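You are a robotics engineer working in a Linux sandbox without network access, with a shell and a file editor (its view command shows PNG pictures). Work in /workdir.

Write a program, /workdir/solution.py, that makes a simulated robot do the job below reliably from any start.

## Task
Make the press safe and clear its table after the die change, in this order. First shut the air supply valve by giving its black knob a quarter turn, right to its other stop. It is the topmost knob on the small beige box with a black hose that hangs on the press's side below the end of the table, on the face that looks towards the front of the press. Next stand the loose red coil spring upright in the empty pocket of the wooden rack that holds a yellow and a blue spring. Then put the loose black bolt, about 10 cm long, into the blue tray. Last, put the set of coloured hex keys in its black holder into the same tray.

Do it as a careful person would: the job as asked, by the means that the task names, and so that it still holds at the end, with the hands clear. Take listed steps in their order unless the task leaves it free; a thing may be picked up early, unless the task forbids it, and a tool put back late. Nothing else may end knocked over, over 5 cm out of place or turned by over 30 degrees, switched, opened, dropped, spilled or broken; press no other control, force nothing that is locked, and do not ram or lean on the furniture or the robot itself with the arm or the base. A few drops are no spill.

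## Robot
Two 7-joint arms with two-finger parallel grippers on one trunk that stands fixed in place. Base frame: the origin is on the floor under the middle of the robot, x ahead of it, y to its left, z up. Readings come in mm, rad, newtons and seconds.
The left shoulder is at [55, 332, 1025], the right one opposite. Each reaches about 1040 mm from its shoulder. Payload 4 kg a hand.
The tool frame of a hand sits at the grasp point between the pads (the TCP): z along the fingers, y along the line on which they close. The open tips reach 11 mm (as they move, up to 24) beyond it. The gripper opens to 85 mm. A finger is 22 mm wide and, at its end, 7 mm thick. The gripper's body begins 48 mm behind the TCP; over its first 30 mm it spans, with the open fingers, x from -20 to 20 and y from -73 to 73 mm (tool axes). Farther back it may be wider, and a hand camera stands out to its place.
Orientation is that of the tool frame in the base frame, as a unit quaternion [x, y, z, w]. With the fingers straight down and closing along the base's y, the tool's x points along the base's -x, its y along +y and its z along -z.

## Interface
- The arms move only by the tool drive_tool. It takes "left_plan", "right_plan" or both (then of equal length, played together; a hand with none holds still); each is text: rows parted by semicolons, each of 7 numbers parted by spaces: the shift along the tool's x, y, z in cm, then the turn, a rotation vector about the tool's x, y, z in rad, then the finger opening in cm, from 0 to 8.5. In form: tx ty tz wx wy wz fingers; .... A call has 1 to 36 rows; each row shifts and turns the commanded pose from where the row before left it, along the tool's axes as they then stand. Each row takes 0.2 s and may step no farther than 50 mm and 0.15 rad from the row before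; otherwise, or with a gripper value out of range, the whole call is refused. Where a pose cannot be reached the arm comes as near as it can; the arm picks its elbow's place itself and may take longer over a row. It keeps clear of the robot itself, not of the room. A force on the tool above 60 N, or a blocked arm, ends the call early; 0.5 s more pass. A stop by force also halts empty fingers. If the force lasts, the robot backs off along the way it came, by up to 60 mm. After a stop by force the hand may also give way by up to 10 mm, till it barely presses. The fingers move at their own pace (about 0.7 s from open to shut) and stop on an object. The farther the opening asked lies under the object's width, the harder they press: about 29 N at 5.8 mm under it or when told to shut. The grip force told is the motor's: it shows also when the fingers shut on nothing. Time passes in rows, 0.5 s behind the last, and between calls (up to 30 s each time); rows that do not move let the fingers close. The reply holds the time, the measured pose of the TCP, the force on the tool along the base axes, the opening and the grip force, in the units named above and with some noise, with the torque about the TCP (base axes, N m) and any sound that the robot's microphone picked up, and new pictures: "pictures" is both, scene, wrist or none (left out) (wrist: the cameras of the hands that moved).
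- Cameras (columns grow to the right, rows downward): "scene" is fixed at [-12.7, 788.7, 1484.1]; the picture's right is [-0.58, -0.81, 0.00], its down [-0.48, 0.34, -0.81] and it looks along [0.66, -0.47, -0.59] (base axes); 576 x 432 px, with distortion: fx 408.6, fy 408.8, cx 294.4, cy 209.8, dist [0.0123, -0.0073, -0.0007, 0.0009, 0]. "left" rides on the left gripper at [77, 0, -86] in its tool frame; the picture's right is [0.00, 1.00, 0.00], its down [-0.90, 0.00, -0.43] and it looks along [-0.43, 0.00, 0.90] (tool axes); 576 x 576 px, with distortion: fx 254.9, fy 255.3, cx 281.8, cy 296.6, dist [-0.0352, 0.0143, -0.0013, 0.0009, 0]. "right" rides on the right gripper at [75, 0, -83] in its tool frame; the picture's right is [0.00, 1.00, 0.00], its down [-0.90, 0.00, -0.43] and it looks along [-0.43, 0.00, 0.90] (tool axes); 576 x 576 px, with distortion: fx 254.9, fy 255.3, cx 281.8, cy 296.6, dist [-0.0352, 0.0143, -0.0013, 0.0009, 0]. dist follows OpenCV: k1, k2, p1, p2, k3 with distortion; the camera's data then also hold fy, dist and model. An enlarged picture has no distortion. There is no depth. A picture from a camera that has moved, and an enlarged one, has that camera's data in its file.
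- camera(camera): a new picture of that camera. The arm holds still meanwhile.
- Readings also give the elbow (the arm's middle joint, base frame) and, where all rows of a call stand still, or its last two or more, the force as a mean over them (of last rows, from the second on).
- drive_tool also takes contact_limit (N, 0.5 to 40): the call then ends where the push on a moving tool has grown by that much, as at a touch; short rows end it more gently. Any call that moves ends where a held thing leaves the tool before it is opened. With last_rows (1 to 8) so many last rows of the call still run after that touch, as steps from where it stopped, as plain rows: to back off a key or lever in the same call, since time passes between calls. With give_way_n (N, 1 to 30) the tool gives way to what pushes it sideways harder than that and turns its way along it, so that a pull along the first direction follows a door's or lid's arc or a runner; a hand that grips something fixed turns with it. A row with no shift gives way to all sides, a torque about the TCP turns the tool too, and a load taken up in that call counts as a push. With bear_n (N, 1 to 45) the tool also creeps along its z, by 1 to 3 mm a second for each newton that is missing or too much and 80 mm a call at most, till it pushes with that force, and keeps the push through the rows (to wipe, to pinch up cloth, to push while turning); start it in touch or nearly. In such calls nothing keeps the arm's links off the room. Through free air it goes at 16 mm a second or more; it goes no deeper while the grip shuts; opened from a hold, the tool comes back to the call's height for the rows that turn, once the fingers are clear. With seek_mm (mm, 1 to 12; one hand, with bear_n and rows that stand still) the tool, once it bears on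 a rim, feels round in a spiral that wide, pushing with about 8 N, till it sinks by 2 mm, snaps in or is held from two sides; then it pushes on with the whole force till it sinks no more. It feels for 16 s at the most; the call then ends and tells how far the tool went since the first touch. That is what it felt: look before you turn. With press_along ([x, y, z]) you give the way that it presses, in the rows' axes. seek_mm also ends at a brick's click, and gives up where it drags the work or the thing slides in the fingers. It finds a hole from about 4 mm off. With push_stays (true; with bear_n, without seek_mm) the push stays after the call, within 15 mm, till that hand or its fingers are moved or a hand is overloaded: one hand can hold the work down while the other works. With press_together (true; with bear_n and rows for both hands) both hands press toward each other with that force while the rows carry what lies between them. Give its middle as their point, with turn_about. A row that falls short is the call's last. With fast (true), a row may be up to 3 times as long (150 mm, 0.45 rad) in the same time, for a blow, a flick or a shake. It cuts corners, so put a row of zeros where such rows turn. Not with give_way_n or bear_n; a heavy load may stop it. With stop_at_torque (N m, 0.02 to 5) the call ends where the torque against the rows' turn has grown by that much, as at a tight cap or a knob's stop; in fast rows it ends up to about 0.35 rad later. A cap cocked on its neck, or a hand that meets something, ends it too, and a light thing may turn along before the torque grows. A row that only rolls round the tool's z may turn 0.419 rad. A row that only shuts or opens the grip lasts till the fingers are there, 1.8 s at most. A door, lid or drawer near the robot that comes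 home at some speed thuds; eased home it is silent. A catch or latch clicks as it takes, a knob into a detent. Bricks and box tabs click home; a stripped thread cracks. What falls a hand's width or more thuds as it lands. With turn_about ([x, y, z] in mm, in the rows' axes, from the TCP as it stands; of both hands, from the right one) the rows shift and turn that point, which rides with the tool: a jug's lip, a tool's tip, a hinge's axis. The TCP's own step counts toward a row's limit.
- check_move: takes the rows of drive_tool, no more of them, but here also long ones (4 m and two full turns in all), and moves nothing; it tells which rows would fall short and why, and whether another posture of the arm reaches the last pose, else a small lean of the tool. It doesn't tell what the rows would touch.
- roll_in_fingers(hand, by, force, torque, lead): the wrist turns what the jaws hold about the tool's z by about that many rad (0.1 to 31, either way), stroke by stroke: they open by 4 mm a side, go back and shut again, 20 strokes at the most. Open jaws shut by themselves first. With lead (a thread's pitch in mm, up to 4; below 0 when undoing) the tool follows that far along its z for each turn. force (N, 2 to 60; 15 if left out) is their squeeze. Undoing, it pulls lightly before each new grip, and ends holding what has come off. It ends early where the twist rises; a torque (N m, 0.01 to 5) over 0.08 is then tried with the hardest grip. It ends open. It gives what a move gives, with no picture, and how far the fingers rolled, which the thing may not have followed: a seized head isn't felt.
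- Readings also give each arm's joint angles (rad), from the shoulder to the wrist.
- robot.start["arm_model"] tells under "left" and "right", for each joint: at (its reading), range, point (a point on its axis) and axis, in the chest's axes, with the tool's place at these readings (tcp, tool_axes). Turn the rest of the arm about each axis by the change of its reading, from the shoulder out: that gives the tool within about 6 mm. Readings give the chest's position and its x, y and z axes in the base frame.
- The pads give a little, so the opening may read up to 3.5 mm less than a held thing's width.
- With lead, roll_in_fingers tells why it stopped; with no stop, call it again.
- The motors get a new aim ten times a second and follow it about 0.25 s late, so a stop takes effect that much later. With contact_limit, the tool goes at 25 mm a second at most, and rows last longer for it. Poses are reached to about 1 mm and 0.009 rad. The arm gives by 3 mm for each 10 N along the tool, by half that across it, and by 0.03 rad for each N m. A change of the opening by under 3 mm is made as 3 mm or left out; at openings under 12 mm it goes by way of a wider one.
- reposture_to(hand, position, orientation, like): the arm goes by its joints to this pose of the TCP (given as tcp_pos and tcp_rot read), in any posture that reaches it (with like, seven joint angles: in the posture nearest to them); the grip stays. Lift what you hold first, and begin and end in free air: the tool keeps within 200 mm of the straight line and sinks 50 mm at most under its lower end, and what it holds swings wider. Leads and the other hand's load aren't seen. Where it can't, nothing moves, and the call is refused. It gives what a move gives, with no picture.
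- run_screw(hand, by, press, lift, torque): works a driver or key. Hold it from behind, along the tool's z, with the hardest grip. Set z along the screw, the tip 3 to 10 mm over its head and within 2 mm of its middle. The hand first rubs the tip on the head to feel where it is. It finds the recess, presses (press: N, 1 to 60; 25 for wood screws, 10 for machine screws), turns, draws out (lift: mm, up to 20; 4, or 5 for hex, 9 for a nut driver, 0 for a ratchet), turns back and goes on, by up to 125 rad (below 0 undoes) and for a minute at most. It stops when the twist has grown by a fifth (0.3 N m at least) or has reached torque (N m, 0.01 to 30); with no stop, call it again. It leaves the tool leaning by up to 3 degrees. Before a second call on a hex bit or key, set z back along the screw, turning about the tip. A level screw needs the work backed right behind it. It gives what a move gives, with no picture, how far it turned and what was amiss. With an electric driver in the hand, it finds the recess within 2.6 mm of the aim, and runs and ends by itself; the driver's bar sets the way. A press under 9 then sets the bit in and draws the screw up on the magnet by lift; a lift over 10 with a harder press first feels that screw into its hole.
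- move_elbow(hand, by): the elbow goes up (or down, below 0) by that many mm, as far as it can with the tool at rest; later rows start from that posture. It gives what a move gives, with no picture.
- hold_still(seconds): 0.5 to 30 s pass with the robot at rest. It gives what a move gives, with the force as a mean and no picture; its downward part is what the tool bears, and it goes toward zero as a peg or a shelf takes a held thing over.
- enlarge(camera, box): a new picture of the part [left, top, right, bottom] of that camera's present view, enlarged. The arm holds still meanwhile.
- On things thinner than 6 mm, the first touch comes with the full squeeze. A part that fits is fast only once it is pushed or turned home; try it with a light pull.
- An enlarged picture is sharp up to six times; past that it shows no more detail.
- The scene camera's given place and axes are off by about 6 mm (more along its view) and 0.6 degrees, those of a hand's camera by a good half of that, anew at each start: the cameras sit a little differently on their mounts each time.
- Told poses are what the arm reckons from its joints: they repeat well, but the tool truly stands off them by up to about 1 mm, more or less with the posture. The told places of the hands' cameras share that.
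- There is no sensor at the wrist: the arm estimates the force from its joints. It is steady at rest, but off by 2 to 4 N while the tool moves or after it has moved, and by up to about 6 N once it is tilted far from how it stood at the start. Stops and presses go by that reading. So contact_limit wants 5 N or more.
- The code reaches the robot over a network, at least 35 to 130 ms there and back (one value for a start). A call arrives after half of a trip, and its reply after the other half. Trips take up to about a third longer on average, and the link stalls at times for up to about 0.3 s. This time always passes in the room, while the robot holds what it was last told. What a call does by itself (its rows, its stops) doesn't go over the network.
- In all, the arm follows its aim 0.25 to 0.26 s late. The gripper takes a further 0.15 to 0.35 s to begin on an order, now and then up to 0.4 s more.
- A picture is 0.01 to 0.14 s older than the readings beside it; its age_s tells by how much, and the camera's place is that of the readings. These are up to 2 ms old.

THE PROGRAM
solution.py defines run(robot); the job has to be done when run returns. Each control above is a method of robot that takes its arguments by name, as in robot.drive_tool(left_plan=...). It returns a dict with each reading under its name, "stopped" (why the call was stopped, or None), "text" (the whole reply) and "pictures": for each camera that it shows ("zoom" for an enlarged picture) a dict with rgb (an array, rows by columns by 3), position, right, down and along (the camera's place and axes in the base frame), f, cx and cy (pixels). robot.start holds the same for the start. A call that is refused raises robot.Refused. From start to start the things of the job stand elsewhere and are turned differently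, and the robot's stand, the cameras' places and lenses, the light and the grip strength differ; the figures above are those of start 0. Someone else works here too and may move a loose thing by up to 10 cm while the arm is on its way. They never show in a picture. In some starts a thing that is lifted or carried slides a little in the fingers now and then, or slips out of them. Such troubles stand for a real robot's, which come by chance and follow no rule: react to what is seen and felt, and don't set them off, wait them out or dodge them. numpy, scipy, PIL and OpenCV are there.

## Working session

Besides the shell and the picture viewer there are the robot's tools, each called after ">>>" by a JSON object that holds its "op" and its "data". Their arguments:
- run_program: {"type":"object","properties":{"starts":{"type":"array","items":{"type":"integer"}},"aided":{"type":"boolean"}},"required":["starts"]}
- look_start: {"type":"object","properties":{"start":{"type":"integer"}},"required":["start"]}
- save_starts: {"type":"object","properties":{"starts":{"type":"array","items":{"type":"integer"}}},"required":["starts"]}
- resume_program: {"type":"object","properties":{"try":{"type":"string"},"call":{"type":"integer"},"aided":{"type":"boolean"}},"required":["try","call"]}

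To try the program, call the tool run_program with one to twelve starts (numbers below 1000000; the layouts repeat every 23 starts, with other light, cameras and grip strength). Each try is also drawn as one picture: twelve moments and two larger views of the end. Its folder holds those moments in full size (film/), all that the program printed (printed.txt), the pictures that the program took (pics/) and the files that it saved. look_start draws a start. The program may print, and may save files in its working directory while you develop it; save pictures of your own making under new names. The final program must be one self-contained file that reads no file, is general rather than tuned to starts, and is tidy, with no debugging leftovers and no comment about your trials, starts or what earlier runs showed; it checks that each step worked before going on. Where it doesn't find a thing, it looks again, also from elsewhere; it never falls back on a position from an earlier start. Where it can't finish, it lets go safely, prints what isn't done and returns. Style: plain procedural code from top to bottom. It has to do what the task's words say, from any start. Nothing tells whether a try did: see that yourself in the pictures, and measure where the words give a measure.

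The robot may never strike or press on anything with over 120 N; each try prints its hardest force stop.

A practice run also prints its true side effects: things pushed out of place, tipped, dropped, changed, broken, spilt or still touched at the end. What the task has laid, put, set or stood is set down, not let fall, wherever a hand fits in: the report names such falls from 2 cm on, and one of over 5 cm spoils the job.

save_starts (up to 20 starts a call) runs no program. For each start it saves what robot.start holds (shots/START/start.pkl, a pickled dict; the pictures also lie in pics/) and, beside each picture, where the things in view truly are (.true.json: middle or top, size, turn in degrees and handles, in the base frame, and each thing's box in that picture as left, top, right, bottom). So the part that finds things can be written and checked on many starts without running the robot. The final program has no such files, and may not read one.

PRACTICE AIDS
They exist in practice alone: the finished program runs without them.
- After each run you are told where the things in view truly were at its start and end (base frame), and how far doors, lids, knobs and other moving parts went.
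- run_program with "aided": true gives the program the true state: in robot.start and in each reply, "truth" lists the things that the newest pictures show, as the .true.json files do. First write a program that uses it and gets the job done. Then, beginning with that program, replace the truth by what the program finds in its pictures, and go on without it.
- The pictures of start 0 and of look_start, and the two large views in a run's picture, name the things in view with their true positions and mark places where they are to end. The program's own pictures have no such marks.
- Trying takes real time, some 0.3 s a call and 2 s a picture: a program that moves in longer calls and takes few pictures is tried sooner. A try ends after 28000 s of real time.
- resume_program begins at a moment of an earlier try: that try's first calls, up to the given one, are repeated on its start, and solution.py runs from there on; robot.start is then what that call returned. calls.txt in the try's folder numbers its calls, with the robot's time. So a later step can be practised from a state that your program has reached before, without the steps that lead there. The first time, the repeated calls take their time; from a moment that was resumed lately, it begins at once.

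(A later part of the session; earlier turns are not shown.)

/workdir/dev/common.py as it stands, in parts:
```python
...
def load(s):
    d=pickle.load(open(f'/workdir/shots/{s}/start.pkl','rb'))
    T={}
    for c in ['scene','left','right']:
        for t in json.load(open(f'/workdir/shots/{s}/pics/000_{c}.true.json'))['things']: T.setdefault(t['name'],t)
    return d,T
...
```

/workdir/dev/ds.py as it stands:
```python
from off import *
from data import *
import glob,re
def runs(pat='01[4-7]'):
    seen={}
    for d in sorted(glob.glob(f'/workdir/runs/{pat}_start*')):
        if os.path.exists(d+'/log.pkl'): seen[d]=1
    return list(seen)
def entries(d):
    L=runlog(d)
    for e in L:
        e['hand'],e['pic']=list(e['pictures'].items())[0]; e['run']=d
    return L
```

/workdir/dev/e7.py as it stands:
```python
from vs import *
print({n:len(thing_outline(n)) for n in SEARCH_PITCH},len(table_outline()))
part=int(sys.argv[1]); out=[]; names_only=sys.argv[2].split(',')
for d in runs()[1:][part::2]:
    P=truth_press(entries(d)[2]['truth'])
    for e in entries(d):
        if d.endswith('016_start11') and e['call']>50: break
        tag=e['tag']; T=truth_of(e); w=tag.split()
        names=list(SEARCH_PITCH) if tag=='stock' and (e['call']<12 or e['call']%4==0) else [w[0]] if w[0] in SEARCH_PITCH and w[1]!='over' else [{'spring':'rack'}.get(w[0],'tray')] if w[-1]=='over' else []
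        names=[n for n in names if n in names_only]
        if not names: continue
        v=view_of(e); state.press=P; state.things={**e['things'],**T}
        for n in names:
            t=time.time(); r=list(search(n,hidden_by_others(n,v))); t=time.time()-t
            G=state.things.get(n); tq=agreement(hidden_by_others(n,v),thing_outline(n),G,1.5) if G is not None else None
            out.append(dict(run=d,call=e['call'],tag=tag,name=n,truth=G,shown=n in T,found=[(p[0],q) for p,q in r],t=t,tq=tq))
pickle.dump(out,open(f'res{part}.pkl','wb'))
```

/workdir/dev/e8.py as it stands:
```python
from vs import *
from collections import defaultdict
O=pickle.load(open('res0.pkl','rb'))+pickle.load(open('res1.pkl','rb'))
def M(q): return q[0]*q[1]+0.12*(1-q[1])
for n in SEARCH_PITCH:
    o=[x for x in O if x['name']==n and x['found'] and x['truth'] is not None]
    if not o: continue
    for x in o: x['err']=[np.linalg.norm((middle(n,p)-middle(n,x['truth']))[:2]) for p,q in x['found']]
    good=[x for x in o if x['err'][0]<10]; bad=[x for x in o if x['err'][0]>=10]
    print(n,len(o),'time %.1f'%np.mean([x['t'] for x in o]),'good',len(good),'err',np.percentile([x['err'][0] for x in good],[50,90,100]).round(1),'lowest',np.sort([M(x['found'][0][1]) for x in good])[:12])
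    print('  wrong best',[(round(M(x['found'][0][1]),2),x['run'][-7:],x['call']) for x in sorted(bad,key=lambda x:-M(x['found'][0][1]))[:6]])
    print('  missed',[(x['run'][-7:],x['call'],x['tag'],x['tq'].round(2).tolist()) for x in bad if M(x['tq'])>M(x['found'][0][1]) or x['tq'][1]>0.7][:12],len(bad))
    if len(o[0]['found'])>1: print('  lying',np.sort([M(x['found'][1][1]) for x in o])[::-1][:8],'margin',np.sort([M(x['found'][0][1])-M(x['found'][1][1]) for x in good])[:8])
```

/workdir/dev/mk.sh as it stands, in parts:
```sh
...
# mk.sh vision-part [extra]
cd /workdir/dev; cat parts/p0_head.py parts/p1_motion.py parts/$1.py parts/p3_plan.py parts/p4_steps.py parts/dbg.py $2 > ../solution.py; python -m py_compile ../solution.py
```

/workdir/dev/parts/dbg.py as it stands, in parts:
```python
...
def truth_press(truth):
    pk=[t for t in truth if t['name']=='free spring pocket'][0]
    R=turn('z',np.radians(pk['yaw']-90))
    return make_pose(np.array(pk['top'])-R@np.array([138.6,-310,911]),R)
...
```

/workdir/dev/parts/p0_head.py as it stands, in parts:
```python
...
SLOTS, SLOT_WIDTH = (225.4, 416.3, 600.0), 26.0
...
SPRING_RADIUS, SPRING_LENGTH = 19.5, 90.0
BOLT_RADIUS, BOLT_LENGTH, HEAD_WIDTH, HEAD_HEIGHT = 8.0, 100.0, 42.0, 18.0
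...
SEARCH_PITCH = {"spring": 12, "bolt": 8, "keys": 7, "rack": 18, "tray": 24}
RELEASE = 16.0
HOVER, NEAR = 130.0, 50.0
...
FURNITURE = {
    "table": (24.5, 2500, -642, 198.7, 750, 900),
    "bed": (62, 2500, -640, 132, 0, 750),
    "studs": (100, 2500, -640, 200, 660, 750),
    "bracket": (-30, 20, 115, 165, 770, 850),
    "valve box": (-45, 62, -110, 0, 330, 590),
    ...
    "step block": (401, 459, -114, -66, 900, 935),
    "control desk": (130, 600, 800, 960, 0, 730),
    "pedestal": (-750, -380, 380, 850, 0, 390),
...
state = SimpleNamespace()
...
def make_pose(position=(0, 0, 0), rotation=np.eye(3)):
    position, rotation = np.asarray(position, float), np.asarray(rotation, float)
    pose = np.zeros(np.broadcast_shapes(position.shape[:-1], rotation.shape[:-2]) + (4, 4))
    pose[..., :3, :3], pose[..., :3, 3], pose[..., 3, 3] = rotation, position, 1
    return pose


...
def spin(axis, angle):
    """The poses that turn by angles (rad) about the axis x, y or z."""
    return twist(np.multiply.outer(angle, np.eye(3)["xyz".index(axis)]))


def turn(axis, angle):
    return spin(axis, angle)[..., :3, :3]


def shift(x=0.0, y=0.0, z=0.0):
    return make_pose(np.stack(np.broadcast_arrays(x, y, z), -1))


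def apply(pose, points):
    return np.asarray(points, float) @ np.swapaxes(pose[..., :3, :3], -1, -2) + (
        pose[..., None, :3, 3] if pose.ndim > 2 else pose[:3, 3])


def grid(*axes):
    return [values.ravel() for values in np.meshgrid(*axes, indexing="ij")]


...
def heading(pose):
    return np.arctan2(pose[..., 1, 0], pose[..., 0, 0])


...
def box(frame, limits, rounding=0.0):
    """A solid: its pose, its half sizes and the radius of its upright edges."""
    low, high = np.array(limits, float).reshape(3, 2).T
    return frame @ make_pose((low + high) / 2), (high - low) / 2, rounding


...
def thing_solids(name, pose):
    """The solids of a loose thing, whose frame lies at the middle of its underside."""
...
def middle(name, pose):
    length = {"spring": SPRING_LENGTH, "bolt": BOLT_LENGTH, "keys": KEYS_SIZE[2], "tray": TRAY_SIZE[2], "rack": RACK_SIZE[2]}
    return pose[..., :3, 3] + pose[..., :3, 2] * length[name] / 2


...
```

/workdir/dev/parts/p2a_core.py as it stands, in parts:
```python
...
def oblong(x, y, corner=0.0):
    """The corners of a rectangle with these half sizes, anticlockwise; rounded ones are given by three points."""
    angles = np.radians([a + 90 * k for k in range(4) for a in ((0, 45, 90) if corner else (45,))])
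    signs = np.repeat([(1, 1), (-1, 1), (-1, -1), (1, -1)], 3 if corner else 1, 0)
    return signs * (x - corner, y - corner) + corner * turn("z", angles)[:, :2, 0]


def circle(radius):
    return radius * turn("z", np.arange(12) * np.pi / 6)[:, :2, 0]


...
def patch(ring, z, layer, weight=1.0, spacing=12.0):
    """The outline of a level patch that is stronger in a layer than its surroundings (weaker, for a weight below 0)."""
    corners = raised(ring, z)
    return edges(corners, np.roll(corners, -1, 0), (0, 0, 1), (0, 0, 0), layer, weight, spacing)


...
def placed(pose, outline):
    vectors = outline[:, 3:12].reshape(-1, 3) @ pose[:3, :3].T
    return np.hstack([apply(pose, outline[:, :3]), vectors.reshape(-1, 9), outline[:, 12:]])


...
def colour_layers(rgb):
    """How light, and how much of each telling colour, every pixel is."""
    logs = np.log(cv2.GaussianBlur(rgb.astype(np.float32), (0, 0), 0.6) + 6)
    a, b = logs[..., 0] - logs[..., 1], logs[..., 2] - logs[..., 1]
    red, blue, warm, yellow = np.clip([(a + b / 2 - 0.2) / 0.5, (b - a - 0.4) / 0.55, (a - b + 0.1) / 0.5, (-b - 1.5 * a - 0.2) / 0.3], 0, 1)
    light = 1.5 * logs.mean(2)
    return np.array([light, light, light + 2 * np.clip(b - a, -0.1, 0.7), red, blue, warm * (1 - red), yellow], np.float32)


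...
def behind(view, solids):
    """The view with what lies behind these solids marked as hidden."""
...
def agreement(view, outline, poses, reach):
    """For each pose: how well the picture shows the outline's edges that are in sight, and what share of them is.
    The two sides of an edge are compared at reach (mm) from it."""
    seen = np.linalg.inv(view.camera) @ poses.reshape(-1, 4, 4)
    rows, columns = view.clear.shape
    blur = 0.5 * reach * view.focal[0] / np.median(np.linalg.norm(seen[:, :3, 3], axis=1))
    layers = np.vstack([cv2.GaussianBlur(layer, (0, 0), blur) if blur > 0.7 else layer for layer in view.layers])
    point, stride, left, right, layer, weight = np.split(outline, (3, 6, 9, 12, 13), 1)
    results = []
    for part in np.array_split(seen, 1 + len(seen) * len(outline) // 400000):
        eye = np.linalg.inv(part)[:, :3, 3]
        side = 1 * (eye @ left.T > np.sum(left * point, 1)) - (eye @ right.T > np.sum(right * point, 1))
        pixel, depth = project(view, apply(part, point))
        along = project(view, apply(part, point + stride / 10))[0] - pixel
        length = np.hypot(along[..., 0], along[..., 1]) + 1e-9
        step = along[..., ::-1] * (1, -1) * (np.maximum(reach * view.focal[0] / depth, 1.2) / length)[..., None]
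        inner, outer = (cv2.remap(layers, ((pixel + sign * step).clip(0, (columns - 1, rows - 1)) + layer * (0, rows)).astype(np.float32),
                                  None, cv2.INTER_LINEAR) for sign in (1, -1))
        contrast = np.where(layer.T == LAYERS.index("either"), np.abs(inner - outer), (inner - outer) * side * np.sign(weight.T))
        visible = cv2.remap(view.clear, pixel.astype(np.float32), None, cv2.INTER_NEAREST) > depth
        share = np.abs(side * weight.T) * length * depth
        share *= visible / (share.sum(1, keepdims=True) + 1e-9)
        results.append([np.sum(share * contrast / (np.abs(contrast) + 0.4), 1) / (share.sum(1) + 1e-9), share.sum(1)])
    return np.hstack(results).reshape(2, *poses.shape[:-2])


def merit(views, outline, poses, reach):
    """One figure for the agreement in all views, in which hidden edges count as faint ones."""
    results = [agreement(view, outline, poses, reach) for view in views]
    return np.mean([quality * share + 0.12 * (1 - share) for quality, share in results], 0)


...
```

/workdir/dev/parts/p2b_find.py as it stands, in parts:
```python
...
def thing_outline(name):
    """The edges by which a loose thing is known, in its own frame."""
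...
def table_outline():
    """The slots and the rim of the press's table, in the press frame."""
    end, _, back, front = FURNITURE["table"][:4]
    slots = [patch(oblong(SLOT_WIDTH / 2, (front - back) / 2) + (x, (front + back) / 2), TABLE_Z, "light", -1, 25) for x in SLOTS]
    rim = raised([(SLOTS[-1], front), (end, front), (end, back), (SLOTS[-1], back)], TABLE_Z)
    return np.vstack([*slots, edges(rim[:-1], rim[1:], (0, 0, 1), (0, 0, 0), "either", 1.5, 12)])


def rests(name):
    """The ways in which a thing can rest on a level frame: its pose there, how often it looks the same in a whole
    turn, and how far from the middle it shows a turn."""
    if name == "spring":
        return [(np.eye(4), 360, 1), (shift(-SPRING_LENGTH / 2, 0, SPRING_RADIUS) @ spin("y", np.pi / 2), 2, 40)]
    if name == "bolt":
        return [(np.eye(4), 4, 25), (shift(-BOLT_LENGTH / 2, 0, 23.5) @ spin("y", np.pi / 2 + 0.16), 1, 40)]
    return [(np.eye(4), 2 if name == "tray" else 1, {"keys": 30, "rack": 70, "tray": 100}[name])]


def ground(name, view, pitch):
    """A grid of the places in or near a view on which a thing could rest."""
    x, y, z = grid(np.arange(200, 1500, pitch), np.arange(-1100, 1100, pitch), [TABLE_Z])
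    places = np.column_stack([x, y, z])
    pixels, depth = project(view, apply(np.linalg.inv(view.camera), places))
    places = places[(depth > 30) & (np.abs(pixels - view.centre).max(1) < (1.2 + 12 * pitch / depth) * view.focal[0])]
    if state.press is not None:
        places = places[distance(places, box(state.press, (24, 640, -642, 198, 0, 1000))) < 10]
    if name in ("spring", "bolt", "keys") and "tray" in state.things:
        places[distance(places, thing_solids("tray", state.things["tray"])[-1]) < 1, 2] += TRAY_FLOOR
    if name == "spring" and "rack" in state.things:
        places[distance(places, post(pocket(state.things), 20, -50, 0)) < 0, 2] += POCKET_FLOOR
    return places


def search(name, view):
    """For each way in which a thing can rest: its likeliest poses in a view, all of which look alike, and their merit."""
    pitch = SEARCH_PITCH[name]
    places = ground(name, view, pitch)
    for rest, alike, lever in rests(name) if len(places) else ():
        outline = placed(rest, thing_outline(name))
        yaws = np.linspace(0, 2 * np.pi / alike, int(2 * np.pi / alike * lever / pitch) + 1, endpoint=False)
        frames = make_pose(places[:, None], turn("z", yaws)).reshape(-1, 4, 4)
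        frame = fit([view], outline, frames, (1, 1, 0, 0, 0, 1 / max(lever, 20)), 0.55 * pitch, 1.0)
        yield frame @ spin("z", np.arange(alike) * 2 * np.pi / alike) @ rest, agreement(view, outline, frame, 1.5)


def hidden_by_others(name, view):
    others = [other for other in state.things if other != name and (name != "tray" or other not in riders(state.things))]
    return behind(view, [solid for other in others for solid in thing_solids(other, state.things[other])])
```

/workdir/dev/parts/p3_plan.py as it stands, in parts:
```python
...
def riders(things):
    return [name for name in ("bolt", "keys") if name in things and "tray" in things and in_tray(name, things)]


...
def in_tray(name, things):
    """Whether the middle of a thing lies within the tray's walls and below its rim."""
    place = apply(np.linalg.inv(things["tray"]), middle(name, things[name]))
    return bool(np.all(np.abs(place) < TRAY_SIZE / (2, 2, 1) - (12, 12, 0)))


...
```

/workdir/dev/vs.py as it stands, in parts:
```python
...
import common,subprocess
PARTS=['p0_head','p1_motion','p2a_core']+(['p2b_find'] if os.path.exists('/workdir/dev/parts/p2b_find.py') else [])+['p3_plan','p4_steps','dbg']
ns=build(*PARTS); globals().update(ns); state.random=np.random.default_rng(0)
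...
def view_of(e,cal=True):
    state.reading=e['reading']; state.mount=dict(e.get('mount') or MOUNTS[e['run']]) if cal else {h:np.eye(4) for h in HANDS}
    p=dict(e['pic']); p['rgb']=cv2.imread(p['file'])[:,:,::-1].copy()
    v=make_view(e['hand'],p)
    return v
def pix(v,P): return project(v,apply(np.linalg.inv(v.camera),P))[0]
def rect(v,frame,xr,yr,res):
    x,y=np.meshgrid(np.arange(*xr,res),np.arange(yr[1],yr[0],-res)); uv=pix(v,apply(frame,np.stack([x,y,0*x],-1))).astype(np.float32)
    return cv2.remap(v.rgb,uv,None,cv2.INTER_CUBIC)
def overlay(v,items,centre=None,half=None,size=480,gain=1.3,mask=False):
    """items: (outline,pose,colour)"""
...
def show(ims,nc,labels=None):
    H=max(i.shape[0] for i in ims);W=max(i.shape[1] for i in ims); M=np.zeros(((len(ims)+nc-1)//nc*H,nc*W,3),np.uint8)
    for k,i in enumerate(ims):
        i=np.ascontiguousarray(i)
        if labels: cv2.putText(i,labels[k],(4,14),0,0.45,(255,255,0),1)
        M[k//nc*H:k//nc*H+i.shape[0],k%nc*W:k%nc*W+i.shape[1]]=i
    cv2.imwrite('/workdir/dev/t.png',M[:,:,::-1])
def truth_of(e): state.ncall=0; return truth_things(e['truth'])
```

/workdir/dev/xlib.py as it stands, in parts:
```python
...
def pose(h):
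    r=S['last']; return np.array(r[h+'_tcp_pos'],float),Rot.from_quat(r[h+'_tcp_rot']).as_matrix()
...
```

View /workdir/dev/t.png

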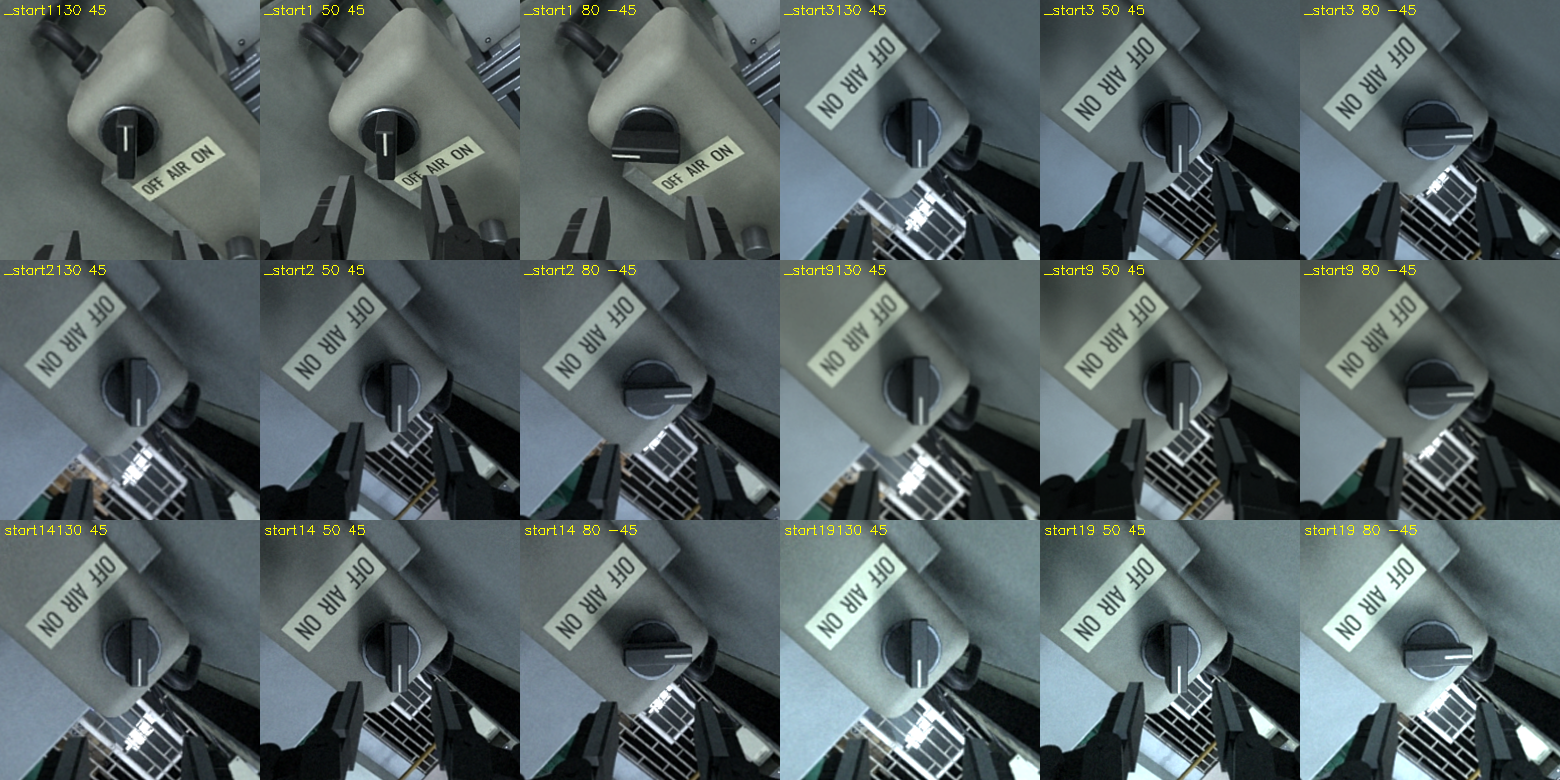

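```bash
cd /workdir/dev; cat > v9.py <<'E'
from vs import *
O=pickle.load(open('res0.pkl','rb'))+pickle.load(open('res1.pkl','rb')); n=sys.argv[1]
def M(q): return q[0]*q[1]+0.12*(1-q[1])
o=[x for x in O if x['name']==n and x['found'] and x['truth'] is not None]
for x in o: x['err']=[np.linalg.norm((middle(n,p)-middle(n,x['truth']))[:2]) for p,q in x['found']]
mode=sys.argv[2]
if mode=='bad': sel=[(x,0) for x in o if x['err'][0]>=float(sys.argv[3])][:12]
if mode=='lying': sel=[(x,1) for x in sorted(o,key=lambda x:M(x['found'][0][1])-M(x['found'][1][1]))[:24:2]]
ims=[];lab=[]; ol=thing_outline(n)
for x,k in sel:
    e=[e for e in entries(x['run']) if e['call']==x['call']][0]; v=view_of(e); f=x['found'][k][0]
    a,b=middle(n,x['truth']),middle(n,f); c=(a+b)/2; half=min(288,np.abs(pix(v,a)-pix(v,b)).max()/2+(80 if n!='tray' else 200)*255/max(50,apply(np.linalg.inv(v.camera),c)[2]))
    ims.append(overlay(v,[(ol,x['truth'],(255,0,255)),(ol,f,(0,255,0))],c,half,size=380)); lab.append('%s %d %s %.2f %.2f'%(x['run'][-7:],x['call'],x['tag'],M(x['tq']),M(x['found'][k][1])))
show(ims,4,lab)
E
python v9.py bolt bad 10
```

```text
(no output)
```

View /workdir/dev/t.png

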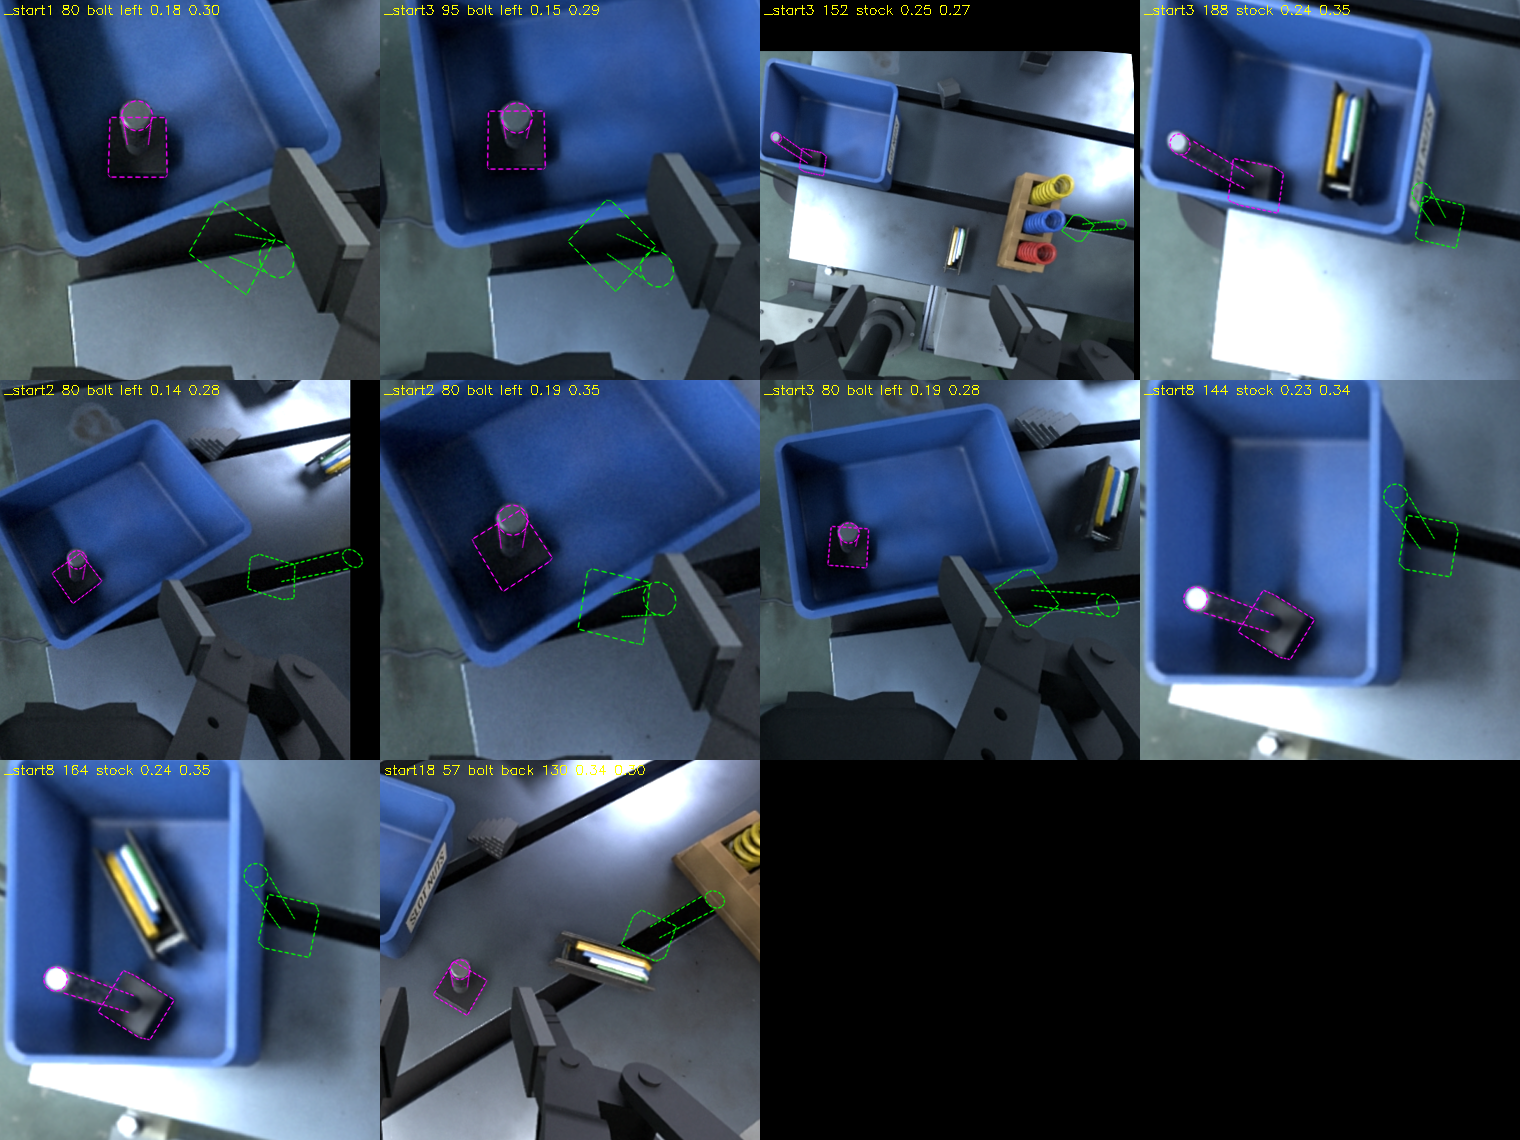

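```bash
cd /workdir/dev; python - <<'E'
p='parts/p2b_find.py'; s=open(p).read()
s=s[:s.index('def search(name, view):')]+'''def search(name, view, places):
    """For each way in which a thing can rest at these places: its merit and its likeliest poses, which all look alike."""
    pitch, found = SEARCH_PITCH[name], []
    for rest, alike, lever in rests(name) if len(places) else ():
        outline = placed(rest, thing_outline(name))
        yaws = np.linspace(0, 2 * np.pi / alike, int(2 * np.pi / alike * lever / pitch) + 1, endpoint=False)
        frames = make_pose(places[:, None], turn("z", yaws)).reshape(-1, 4, 4)
        frame = fit([view], outline, frames, (1, 1, 0, 0, 0, 1 / max(lever, 20)), 0.55 * pitch, 1.0)
        found.append((merit([view], outline, frame, 1.5), frame @ spin("z", np.arange(alike) * 2 * np.pi / alike) @ rest))
    return found


def view_for(name, view):
    """The view with what other things hide marked as such; for the bolt, also what is as dark as it is."""
    things = state.things
    others = [other for other in things if other != name and (name != "tray" or other not in riders(things))]
    if name == "bolt":
        dark = [box(state.press, (x - 17, x + 17, -642, 199, 860, 898)) for x in SLOTS]
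        dark += [box(state.press, FURNITURE[part]) for part in ("clamp", "step block", "slot nut")]
        dark += thing_solids("keys", things["keys"]) if "keys" in things else []
    view = behind(view, [solid for other in others if (name, other) != ("bolt", "keys") for solid in thing_solids(other, things[other])])
    if name == "bolt":
        view.clear[behind(view, [(pose, half + 3, 0) for pose, half, _ in dark]).clear < view.clear - 0] = 0
    return view
'''
open(p,'w').write(s)
p='parts/p0_head.py'; s=open(p).read()
s=s.replace('''    "control desk"''','''    "slot nut": (518, 566, -552, -498, 900, 935),\n    "control desk"''')
open(p,'w').write(s)
p='parts/p2b_find.py'; s=open(p).read()
s=s.replace('(x - 17, x + 17, -642, 199, 860, 898)','(x - 14, x + 14, -642, 199, 860, 896)').replace(' - 0] = 0','] = 0')
open(p,'w').write(s)
E
cat > e9.py <<'E'
from vs import *
import vs
def layers_for(k,cl,off):
    def f(rgb):
        logs=np.log(cv2.GaussianBlur(rgb.astype(np.float32),(0,0),0.6)+off); a,b=logs[...,0]-logs[...,1],logs[...,2]-logs[...,1]
        return 1.5*logs.mean(2)*cl[2]+cl[1]*np.clip(b-a,-0.1,cl[0])+k*np.clip((b-a-0.4)/0.55,0,1)
    return f
S=[]
for d in runs()[1:]:
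    P=truth_press(entries(d)[2]['truth'])
    for e in entries(d):
        if d.endswith('016_start11') and e['call']>50: break
        T=truth_of(e)
        if 'bolt' in T and (e['tag'] in('bolt left','bolt back 130') or e['tag']=='stock' and e['call']%4==0):
            state.press=P; state.things={**e['things'],**T}; v=view_for('bolt',view_of(e)); v.layers=v.layers[:3].copy()
            S.append((v,fit([v],thing_outline('bolt'),T['bolt'][None],(1,1,0,0,0,1/25),1.5,1.0),T['bolt'][2,3]>902))
o=thing_outline('bolt'); I=np.array([s[2] for s in S]); print(len(S),I.sum())
for args in [(0,(0.7,2,1),6),(2,(0.7,2,1),6),(4,(0.7,2,1),6),(2,(0.7,3,1),6),(2,(0.7,4,1),6),(2,(0.7,3,1),12),(2,(0.7,3,1),20),(2,(0.7,3,0.6),6),(2,(0.7,3,1),2)]:
    f=layers_for(*args); m=[]
    for v,T,_ in S: v.layers[2]=f(v.rgb); m.append(merit([v],o,T,1.5))
    m=np.array(m); print(args,np.percentile(m[~I],[0,10,50]),np.percentile(m[I],[0,10,50]))
E
python e9.py
```

```text
86 42
(0, (0.7, 2, 1), 6) [0.35 0.37 0.47] [0.23 0.27 0.38]
(2, (0.7, 2, 1), 6) [0.35 0.37 0.47] [0.28 0.42 0.47]
(4, (0.7, 2, 1), 6) [0.35 0.37 0.47] [0.3  0.43 0.49]
(2, (0.7, 3, 1), 6) [0.37 0.38 0.48] [0.28 0.44 0.48]
(2, (0.7, 4, 1), 6) [0.38 0.4  0.49] [0.29 0.43 0.49]
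(2, (0.7, 3, 1), 12) [0.36 0.38 0.47] [0.3  0.43 0.49]
(2, (0.7, 3, 1), 20) [0.35 0.37 0.46] [0.28 0.39 0.46]
(2, (0.7, 3, 0.6), 6) [0.31 0.35 0.4 ] [0.25 0.4  0.46]
(2, (0.7, 3, 1), 2) [0.38 0.39 0.49] [0.3  0.4  0.46]
```

```bash
cd /workdir/dev; python - <<'E'
p='parts/p2a_core.py'; s=open(p).read()
s=s.replace("light + 2 * np.clip(b - a, -0.1, 0.7), red","light + 3 * np.clip(b - a, -0.1, 0.7) + 3 * blue, red")
open(p,'w').write(s)
p='parts/p2b_find.py'; s=open(p).read()
s=s[:s.index('def view_for(name, view):')]+'''def view_for(name, view):
    """The view with what other things hide marked as hidden; for the bolt, also all that is as dark as it is."""
    skipped = [name, *(riders(state.things) if name == "tray" else ())]
    others, dark = {other: thing_solids(other, pose) for other, pose in state.things.items() if other not in skipped}, []
    if name == "bolt":
        dark = others.pop("keys", []) + [box(state.press, FURNITURE[part]) for part in ("clamp", "step block", "slot nut")]
        dark += [box(state.press, (x - 14, x + 14, -642, 199, 860, 895)) for x in SLOTS]
    view = behind(view, sum(others.values(), []))
    view.clear[behind(view, [(pose, half + 3, 0) for pose, half, _ in dark]).clear < view.clear] = 0
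    return view
'''
open(p,'w').write(s)
p='e7.py'; s=open(p).read()
s=s.replace("r=list(search(n,hidden_by_others(n,v)))","vv=view_for(n,v); r=search(n,vv,ground(n,vv,SEARCH_PITCH[n]))").replace("hidden_by_others(n,v)","vv").replace("found=[(p[0],q) for p,q in r]","found=[(p[0],(float(q),1)) for q,p in r]")
open(p,'w').write(s)
E
export OMP_NUM_THREADS=1; time (python e7.py 0 bolt & python e7.py 1 bolt >/dev/null; wait); python e8.py; python v9.py bolt lying
```

```text
{'spring': 216, 'bolt': 212, 'keys': 150, 'rack': 298, 'tray': 200} 376
bolt 132 time 6.1 good 131 err [1.4 2.8 7.8] lowest [0.37 0.37 0.37 0.37 0.38 0.38 0.38 0.39 0.39 0.41 0.41 0.42]
  wrong best [(0.45, '_start5', 88)]
  missed [('_start5', 88, 'stock', [0.47, 0.79])] 1
  lying [0.55 0.54 0.52 0.51 0.51 0.49 0.48 0.47] margin [-0.04 -0.02 -0.02 -0.01  0.    0.01  0.01  0.02]
real	6m58.286s
user	12m44.970s
sys	0m34.410s
```

View /workdir/dev/t.png

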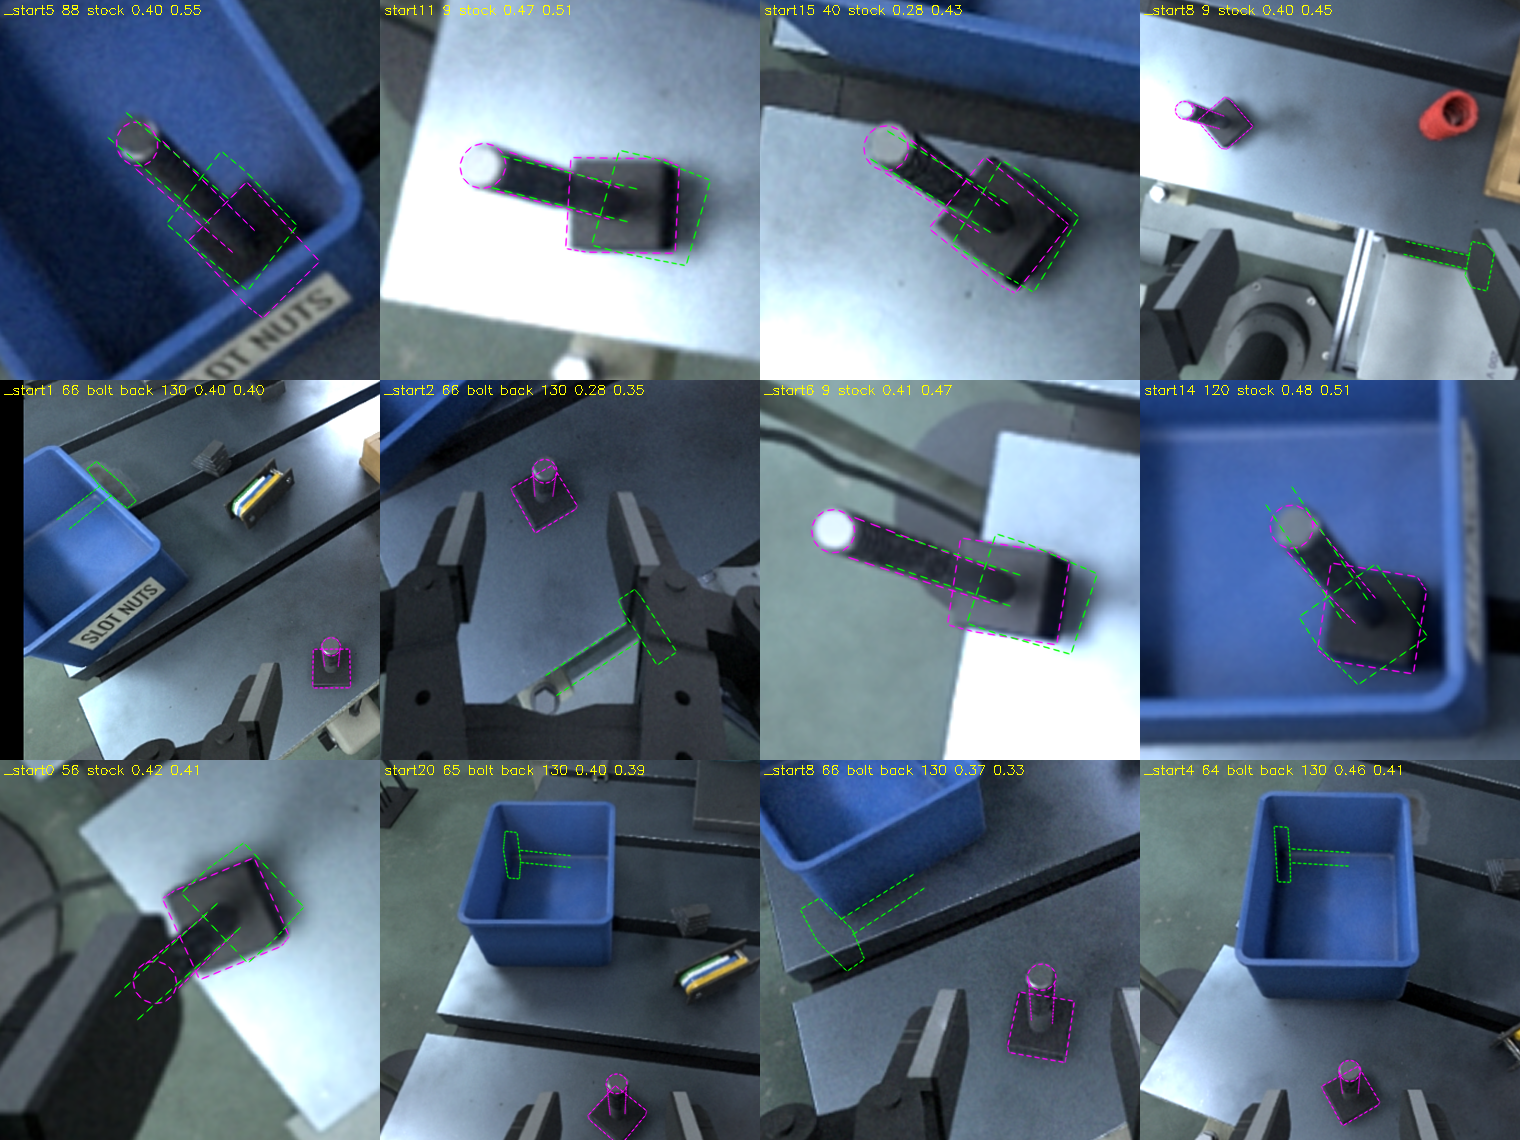

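```bash
cd /workdir/dev; sed -i 's/np.abs(contrast) + 0.4)/np.abs(contrast) + FAINT)/' parts/p2a_core.py; sed -i 's/^RELEASE = 16.0/FAINT = 0.4\nRELEASE = 16.0/' parts/p0_head.py
cat > e10.py <<'E'
from vs import *
import vs
ns['FAINT']=float(sys.argv[1])
for n in sys.argv[2].split(','):
  R=[]
  for i,d in enumerate(runs()[1:]):
    P=truth_press(entries(d)[2]['truth']); E=[e for e in entries(d) if n in truth_of(e) and not(d.endswith('016_start11') and e['call']>50)]
    E=[e for e in E if e['tag']==['stock',n+' back 130','stock',n+' left'][i%4]]
    if not E: continue
    e=E[0 if i%4<2 else -1]; T=truth_of(e); state.press=P; state.things={**e['things'],**T}; v=view_for(n,view_of(e))
    pl=ground(n,v,SEARCH_PITCH[n]); near=np.linalg.norm(pl-T[n][:3,3],axis=1)<25
    good=search(n,v,pl[near])
    if not good: continue
    v.clear[behind(v,[(p,h+6,0) for p,h,_ in thing_solids(n,T[n])]).clear<v.clear]=0
    R.append([good[0][0]]+[m for m,_ in search(n,v,pl)])
  R=np.array(R,float); print(sys.argv[1],n,'true',np.sort(R[:,0])[:6],np.median(R[:,0]).round(2),'false',*[np.sort(R[:,k])[::-1][:6] for k in range(1,R.shape[1])])
E
export OMP_NUM_THREADS=1; python e10.py 0.4 bolt,keys,spring,rack,tray > o1.txt & python e10.py 0.2 bolt,keys,spring,rack,tray > o2.txt; wait; cat o1.txt o2.txt
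```

```text
0.4 bolt true [0.38 0.43 0.44 0.44 0.48 0.49] 0.56 false [0.31 0.31 0.3  0.3  0.29 0.28] [0.44 0.43 0.42 0.41 0.41 0.39]
0.4 keys true [0.32 0.36 0.44 0.44 0.47 0.49] 0.55 false [0.3  0.27 0.27 0.26 0.26 0.26]
0.4 spring true [0.45 0.46 0.46 0.47 0.48 0.48] 0.66 false [0.15 0.15 0.14 0.13 0.13 0.13] [0.13 0.12 0.12 0.12 0.12 0.12]
0.4 rack true [0.43 0.44 0.44 0.44 0.45 0.46] 0.49 false [0.18 0.16 0.15 0.15 0.15 0.15]
0.4 tray true [0.33 0.33 0.36 0.37 0.38 0.4 ] 0.42 false [0.24 0.22 0.21 0.21 0.2  0.2 ]
0.2 bolt true [0.46 0.54 0.54 0.57 0.57 0.58] 0.66 false [0.39 0.37 0.37 0.37 0.37 0.36] [0.53 0.53 0.52 0.5  0.48 0.47]
0.2 keys true [0.42 0.46 0.56 0.56 0.59 0.61] 0.68 false [0.37 0.33 0.32 0.32 0.31 0.31]
0.2 spring true [0.55 0.55 0.55 0.56 0.57 0.57] 0.79 false [0.16 0.16 0.15 0.14 0.13 0.13] [0.14 0.14 0.13 0.12 0.12 0.12]
0.2 rack true [0.53 0.53 0.54 0.54 0.54 0.55] 0.61 false [0.2  0.19 0.18 0.18 0.18 0.18]
0.2 tray true [0.41 0.44 0.46 0.51 0.51 0.52] 0.55 false [0.3  0.24 0.24 0.22 0.22 0.22]
```

```bash
cd /workdir/dev; sed -i 's/^FAINT = 0.4/FAINT = 0.2/' parts/p0_head.py; cat > v10.py <<'E'
from vs import *
R=[]
for d in runs()[1:]:
    P=truth_press(entries(d)[2]['truth'])
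    for e in entries(d):
        if e['tag'] in('keys over','bolt over'):
            T={**e['things'],**truth_of(e)}; n=e['tag'].split()[0]
            if not in_tray(n,{**T,n:shift(z=910-T[n][2,3])@T[n]}): continue
            state.press=P; state.things=T; v=view_for('tray',view_of(e)); R.append((agreement(v,thing_outline('tray'),T['tray'],3)[1],d,v,T['tray']))
R.sort(key=lambda r:r[0]); print(np.array([r[0] for r in R]))
show([overlay(v,[(thing_outline('tray'),T,(255,0,255))],size=380,mask=True) for _,d,v,T in R[:8]],4,[d[-7:]+' %.2f'%s for s,d,_,_ in R[:8]])
E
python v10.py
```

```text
[0.43 0.45 0.47 0.52 0.53 0.55 0.56 0.62 0.62 0.62 0.64 0.68 0.69 0.69 0.7  0.71 0.71 0.71 0.72 0.73 0.73 0.75 0.76 0.76 0.76 0.76 0.76 0.77 0.78 0.78 0.78 0.78 0.78 0.79 0.8  0.8  0.81 0.81 0.81
 0.81 0.82 0.82 0.82 0.83 0.83 0.84 0.84 0.85]
```

View /workdir/dev/t.png

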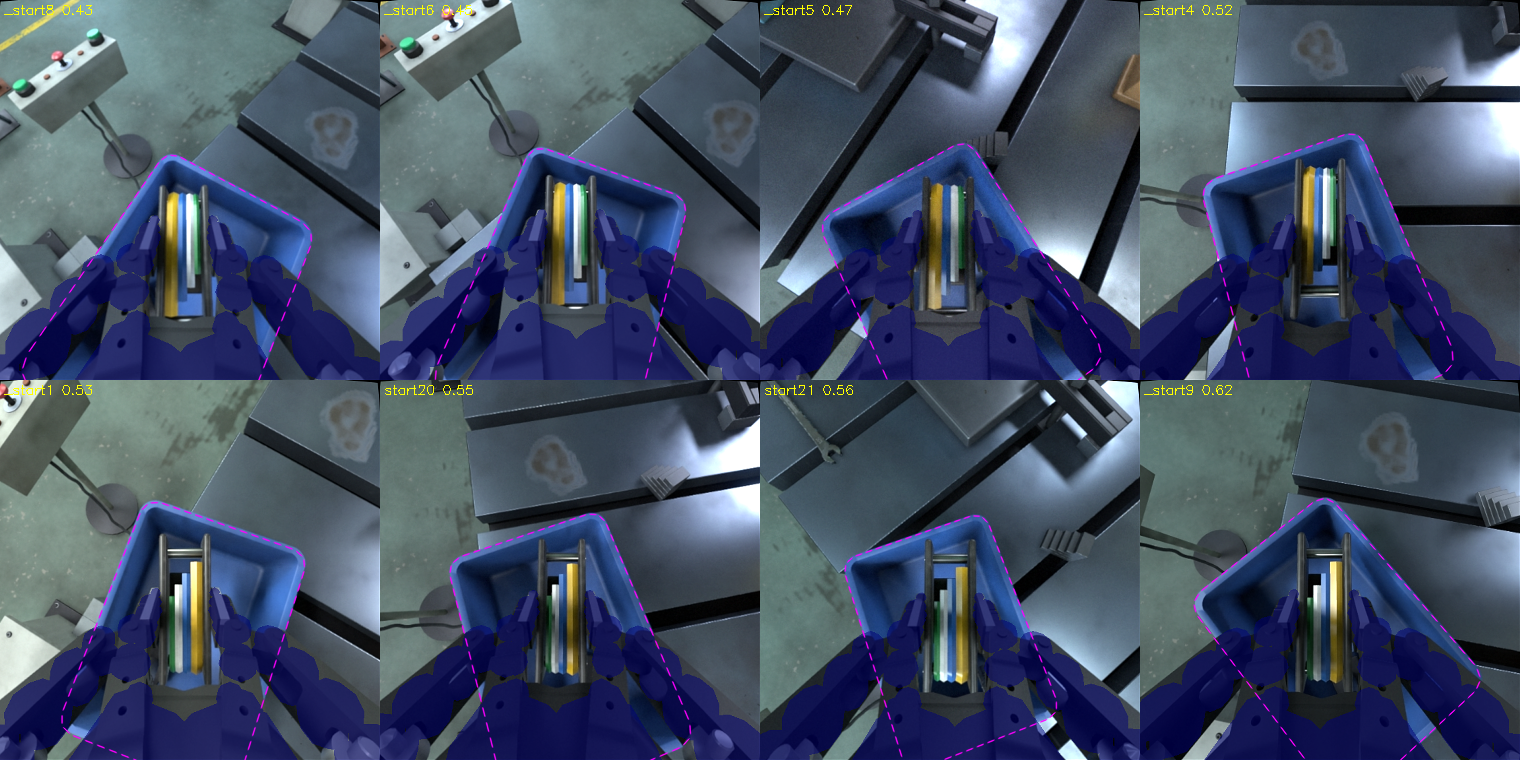

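```bash
cd /workdir/dev; python - <<'E'
p='parts/p2b_find.py'; s=open(p).read()
a=s.index('def rests(name):'); b=s.index('def ground(')
s=s[:a]+'''def rests(name):
    """The ways in which a thing can rest on a level frame: its pose there, how often it looks the same in a whole turn,
    how far from its middle a turn shows, and how much more evidence it takes to believe in that way."""
    if name == "spring":
        return [(np.eye(4), 360, 20, 0), (shift(-SPRING_LENGTH / 2, 0, SPRING_RADIUS) @ spin("y", np.pi / 2), 2, 40, 0.03)]
    if name == "bolt":
        return [(np.eye(4), 4, 25, 0), (shift(-BOLT_LENGTH / 2, 0, 23.5) @ spin("y", np.pi / 2 + 0.16), 1, 40, 0.13)]
    return [(np.eye(4), 2 if name == "tray" else 1, {"keys": 30, "rack": 70, "tray": 100}[name], 0)]


'''+s[b:]
a=s.index('def search('); b=s.index('def view_for(')
s=s[:a]+'''def search(name, view, near=None):
    """For each way in which a thing can rest: the merit of its likeliest poses, which look alike, and those poses.
    They are sought everywhere, or close to a given one."""
    pitch, found = SEARCH_PITCH[name], []
    for rest, alike, lever, doubt in rests(name):
        if near is None:
            yaws = np.linspace(0, 2 * np.pi / alike, int(2 * np.pi / alike * lever / pitch) + 1, endpoint=False)
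            frames = make_pose(ground(name, view, pitch)[:, None], turn("z", yaws)).reshape(-1, 4, 4)
        else:
            frames = near @ np.linalg.inv(rest) @ shift(*grid(*[(-pitch / 2, 0, pitch / 2)] * 2))
        if len(frames) and frames[0, 2, 2] > 0.999:
            outline = placed(rest, thing_outline(name))
            frame = fit([view], outline, frames, (1, 1, 0, 0, 0, 1 / lever), 0.55 * pitch, 1.0)
            found.append((merit([view], outline, frame, 1.5) - doubt, frame @ spin("z", np.arange(alike) * 2 * np.pi / alike) @ rest))
    return found


'''+s[b:]
s+='''

def locate(name, view, guess=None):
    """The pose of a loose thing in a view, or None. Where it is expected, a little less evidence is enough."""
    view, found = view_for(name, view), [(EVIDENCE[name], None)]
    if guess is not None:
        found += [(score + 0.07, poses) for score, poses in search(name, view, guess)]
    if found[-1][0] < CERTAIN:
        found += search(name, view)
    state.found = found
    _, poses = max(found, key=lambda item: item[0])
    if poses is None:
        return None
    return poses[0 if guess is None else np.argmin(np.linalg.norm(poses - guess, axis=(1, 2)))]


def held_pose(view, guess):
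    """The pose of the spring between the fingers, where it may have slid or tipped."""
    outline = placed(np.linalg.inv(view.tool) @ guess, thing_outline("spring"))
    moved = fit([view], outline, view.tool @ shift(*grid((-8, 0, 8), [0], (-8, 0, 8))), (1, 0.3, 1, 0, 1 / 60, 0), 5, 1.0)
    state.found = merit([view], outline, view.tool, 1.5), merit([view], outline, moved, 1.5)
    return moved @ np.linalg.inv(view.tool) @ guess


def find_press(views):
    """The press frame, or None. The rack shows where the table is; the table's slots and rim then give its pose."""
    outline = placed(np.linalg.inv(shift(*RACK_SPOT)), table_outline())
    for view in views:
        rack = locate("rack", view)
        if rack is not None:
            x, y, yaw = grid(np.arange(-90, 91, 15), np.arange(-120, 121, 15), np.radians(np.arange(-30, 31, 2)))
            found = fit(views, outline, rack @ shift(x, y) @ spin("z", yaw), (1, 1, 0, 0, 0, 1 / 400), 10, 2.0)
            state.found = [agreement(view, outline, found, 3) for view in views]
            if max(merit([view], outline, found, 3) for view in views) > 0.4:
                return found @ np.linalg.inv(shift(*RACK_SPOT))
    return None


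def find_knob(view, guess):
    """The frame at the foot of the valve's knob, with the press's axes, and the angle of its pointer; or None."""
    face = spin("x", -np.pi / 2)
    plate = np.vstack([patch(oblong(42, 13) + (1, 56), 0, "light", 1, 6), patch(circle(KNOB_RADIUS), 2, "light", -1, 6)])
    pointer = patch(oblong(1, 9.5) - (0, 12.5), BLADE_FRONT, "light", 1, 2)
    offsets = shift(*grid(*[np.arange(-30, 31, 5)] * 3))
    foot = fit([view], plate, guess @ face @ offsets, (1, 1, 1, 0, 0, 0), 3.5, 0.8)
    knob = fit([view], pointer, foot @ spin("z", np.radians(np.arange(-70, 71, 3))), (0.3, 0.3, 0, 0, 0, 0.05), 1.2, 0.5)
    state.found = merit([view], plate, foot, 1), merit([view], pointer, knob, 1), (np.linalg.inv(foot) @ knob)[:2, 3]
    if min(merit([view], plate, foot, 1), merit([view], pointer, knob, 1)) < 0.3:
        return None
    return foot @ np.linalg.inv(face), -heading(np.linalg.inv(foot) @ knob)


'''
open(p,'w').write(s)
p='parts/p0_head.py'; s=open(p).read()
s=s.replace('FAINT = 0.2\n','FAINT = 0.2\nEVIDENCE, CERTAIN = {"spring": 0.3, "bolt": 0.43, "keys": 0.42, "rack": 0.33, "tray": 0.32}, 0.58\nRACK_SPOT = (196.6, -310.0, 900.0)\nKNOB_RADIUS, BLADE_FRONT = 21.0, 32.0\n')
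open(p,'w').write(s)
E
cat > v11.py <<'E'
from vs import *
acc={};
for d in runs()[2:]:
    for tag in ('valve back 50','valve back 80'):
        e=[e for e in entries(d) if e['tag']==tag][0]; v=view_of(e); P=truth_press(entries(d)[2]['truth'])
        t=[t for t in e['truth'] if t['name']=='air supply valve'][0]; K=make_pose(t['pivot'],P[:3,:3])@spin('x',-np.pi/2)
        if 'start2' in d or 'start14' in d:
            for z in (0,32): acc.setdefault((tag,z),rect(v,K@shift(z=z),(-50,50),(-35,75),0.25))
ims=[]
for k,im in acc.items():
    im=np.clip(im*1.6,0,255).astype(np.uint8)
    for x in range(0,400,40): im[::4,x]=(255,0,0)
    for y in range(20,440,40): im[y,::4]=(255,0,0)
    im[300,:]=(0,255,0); im[:,200]=(0,255,0); ims.append(im)
show(ims,4,[str(k) for k in acc])
E
python v11.py
```

```text
(no output)
```

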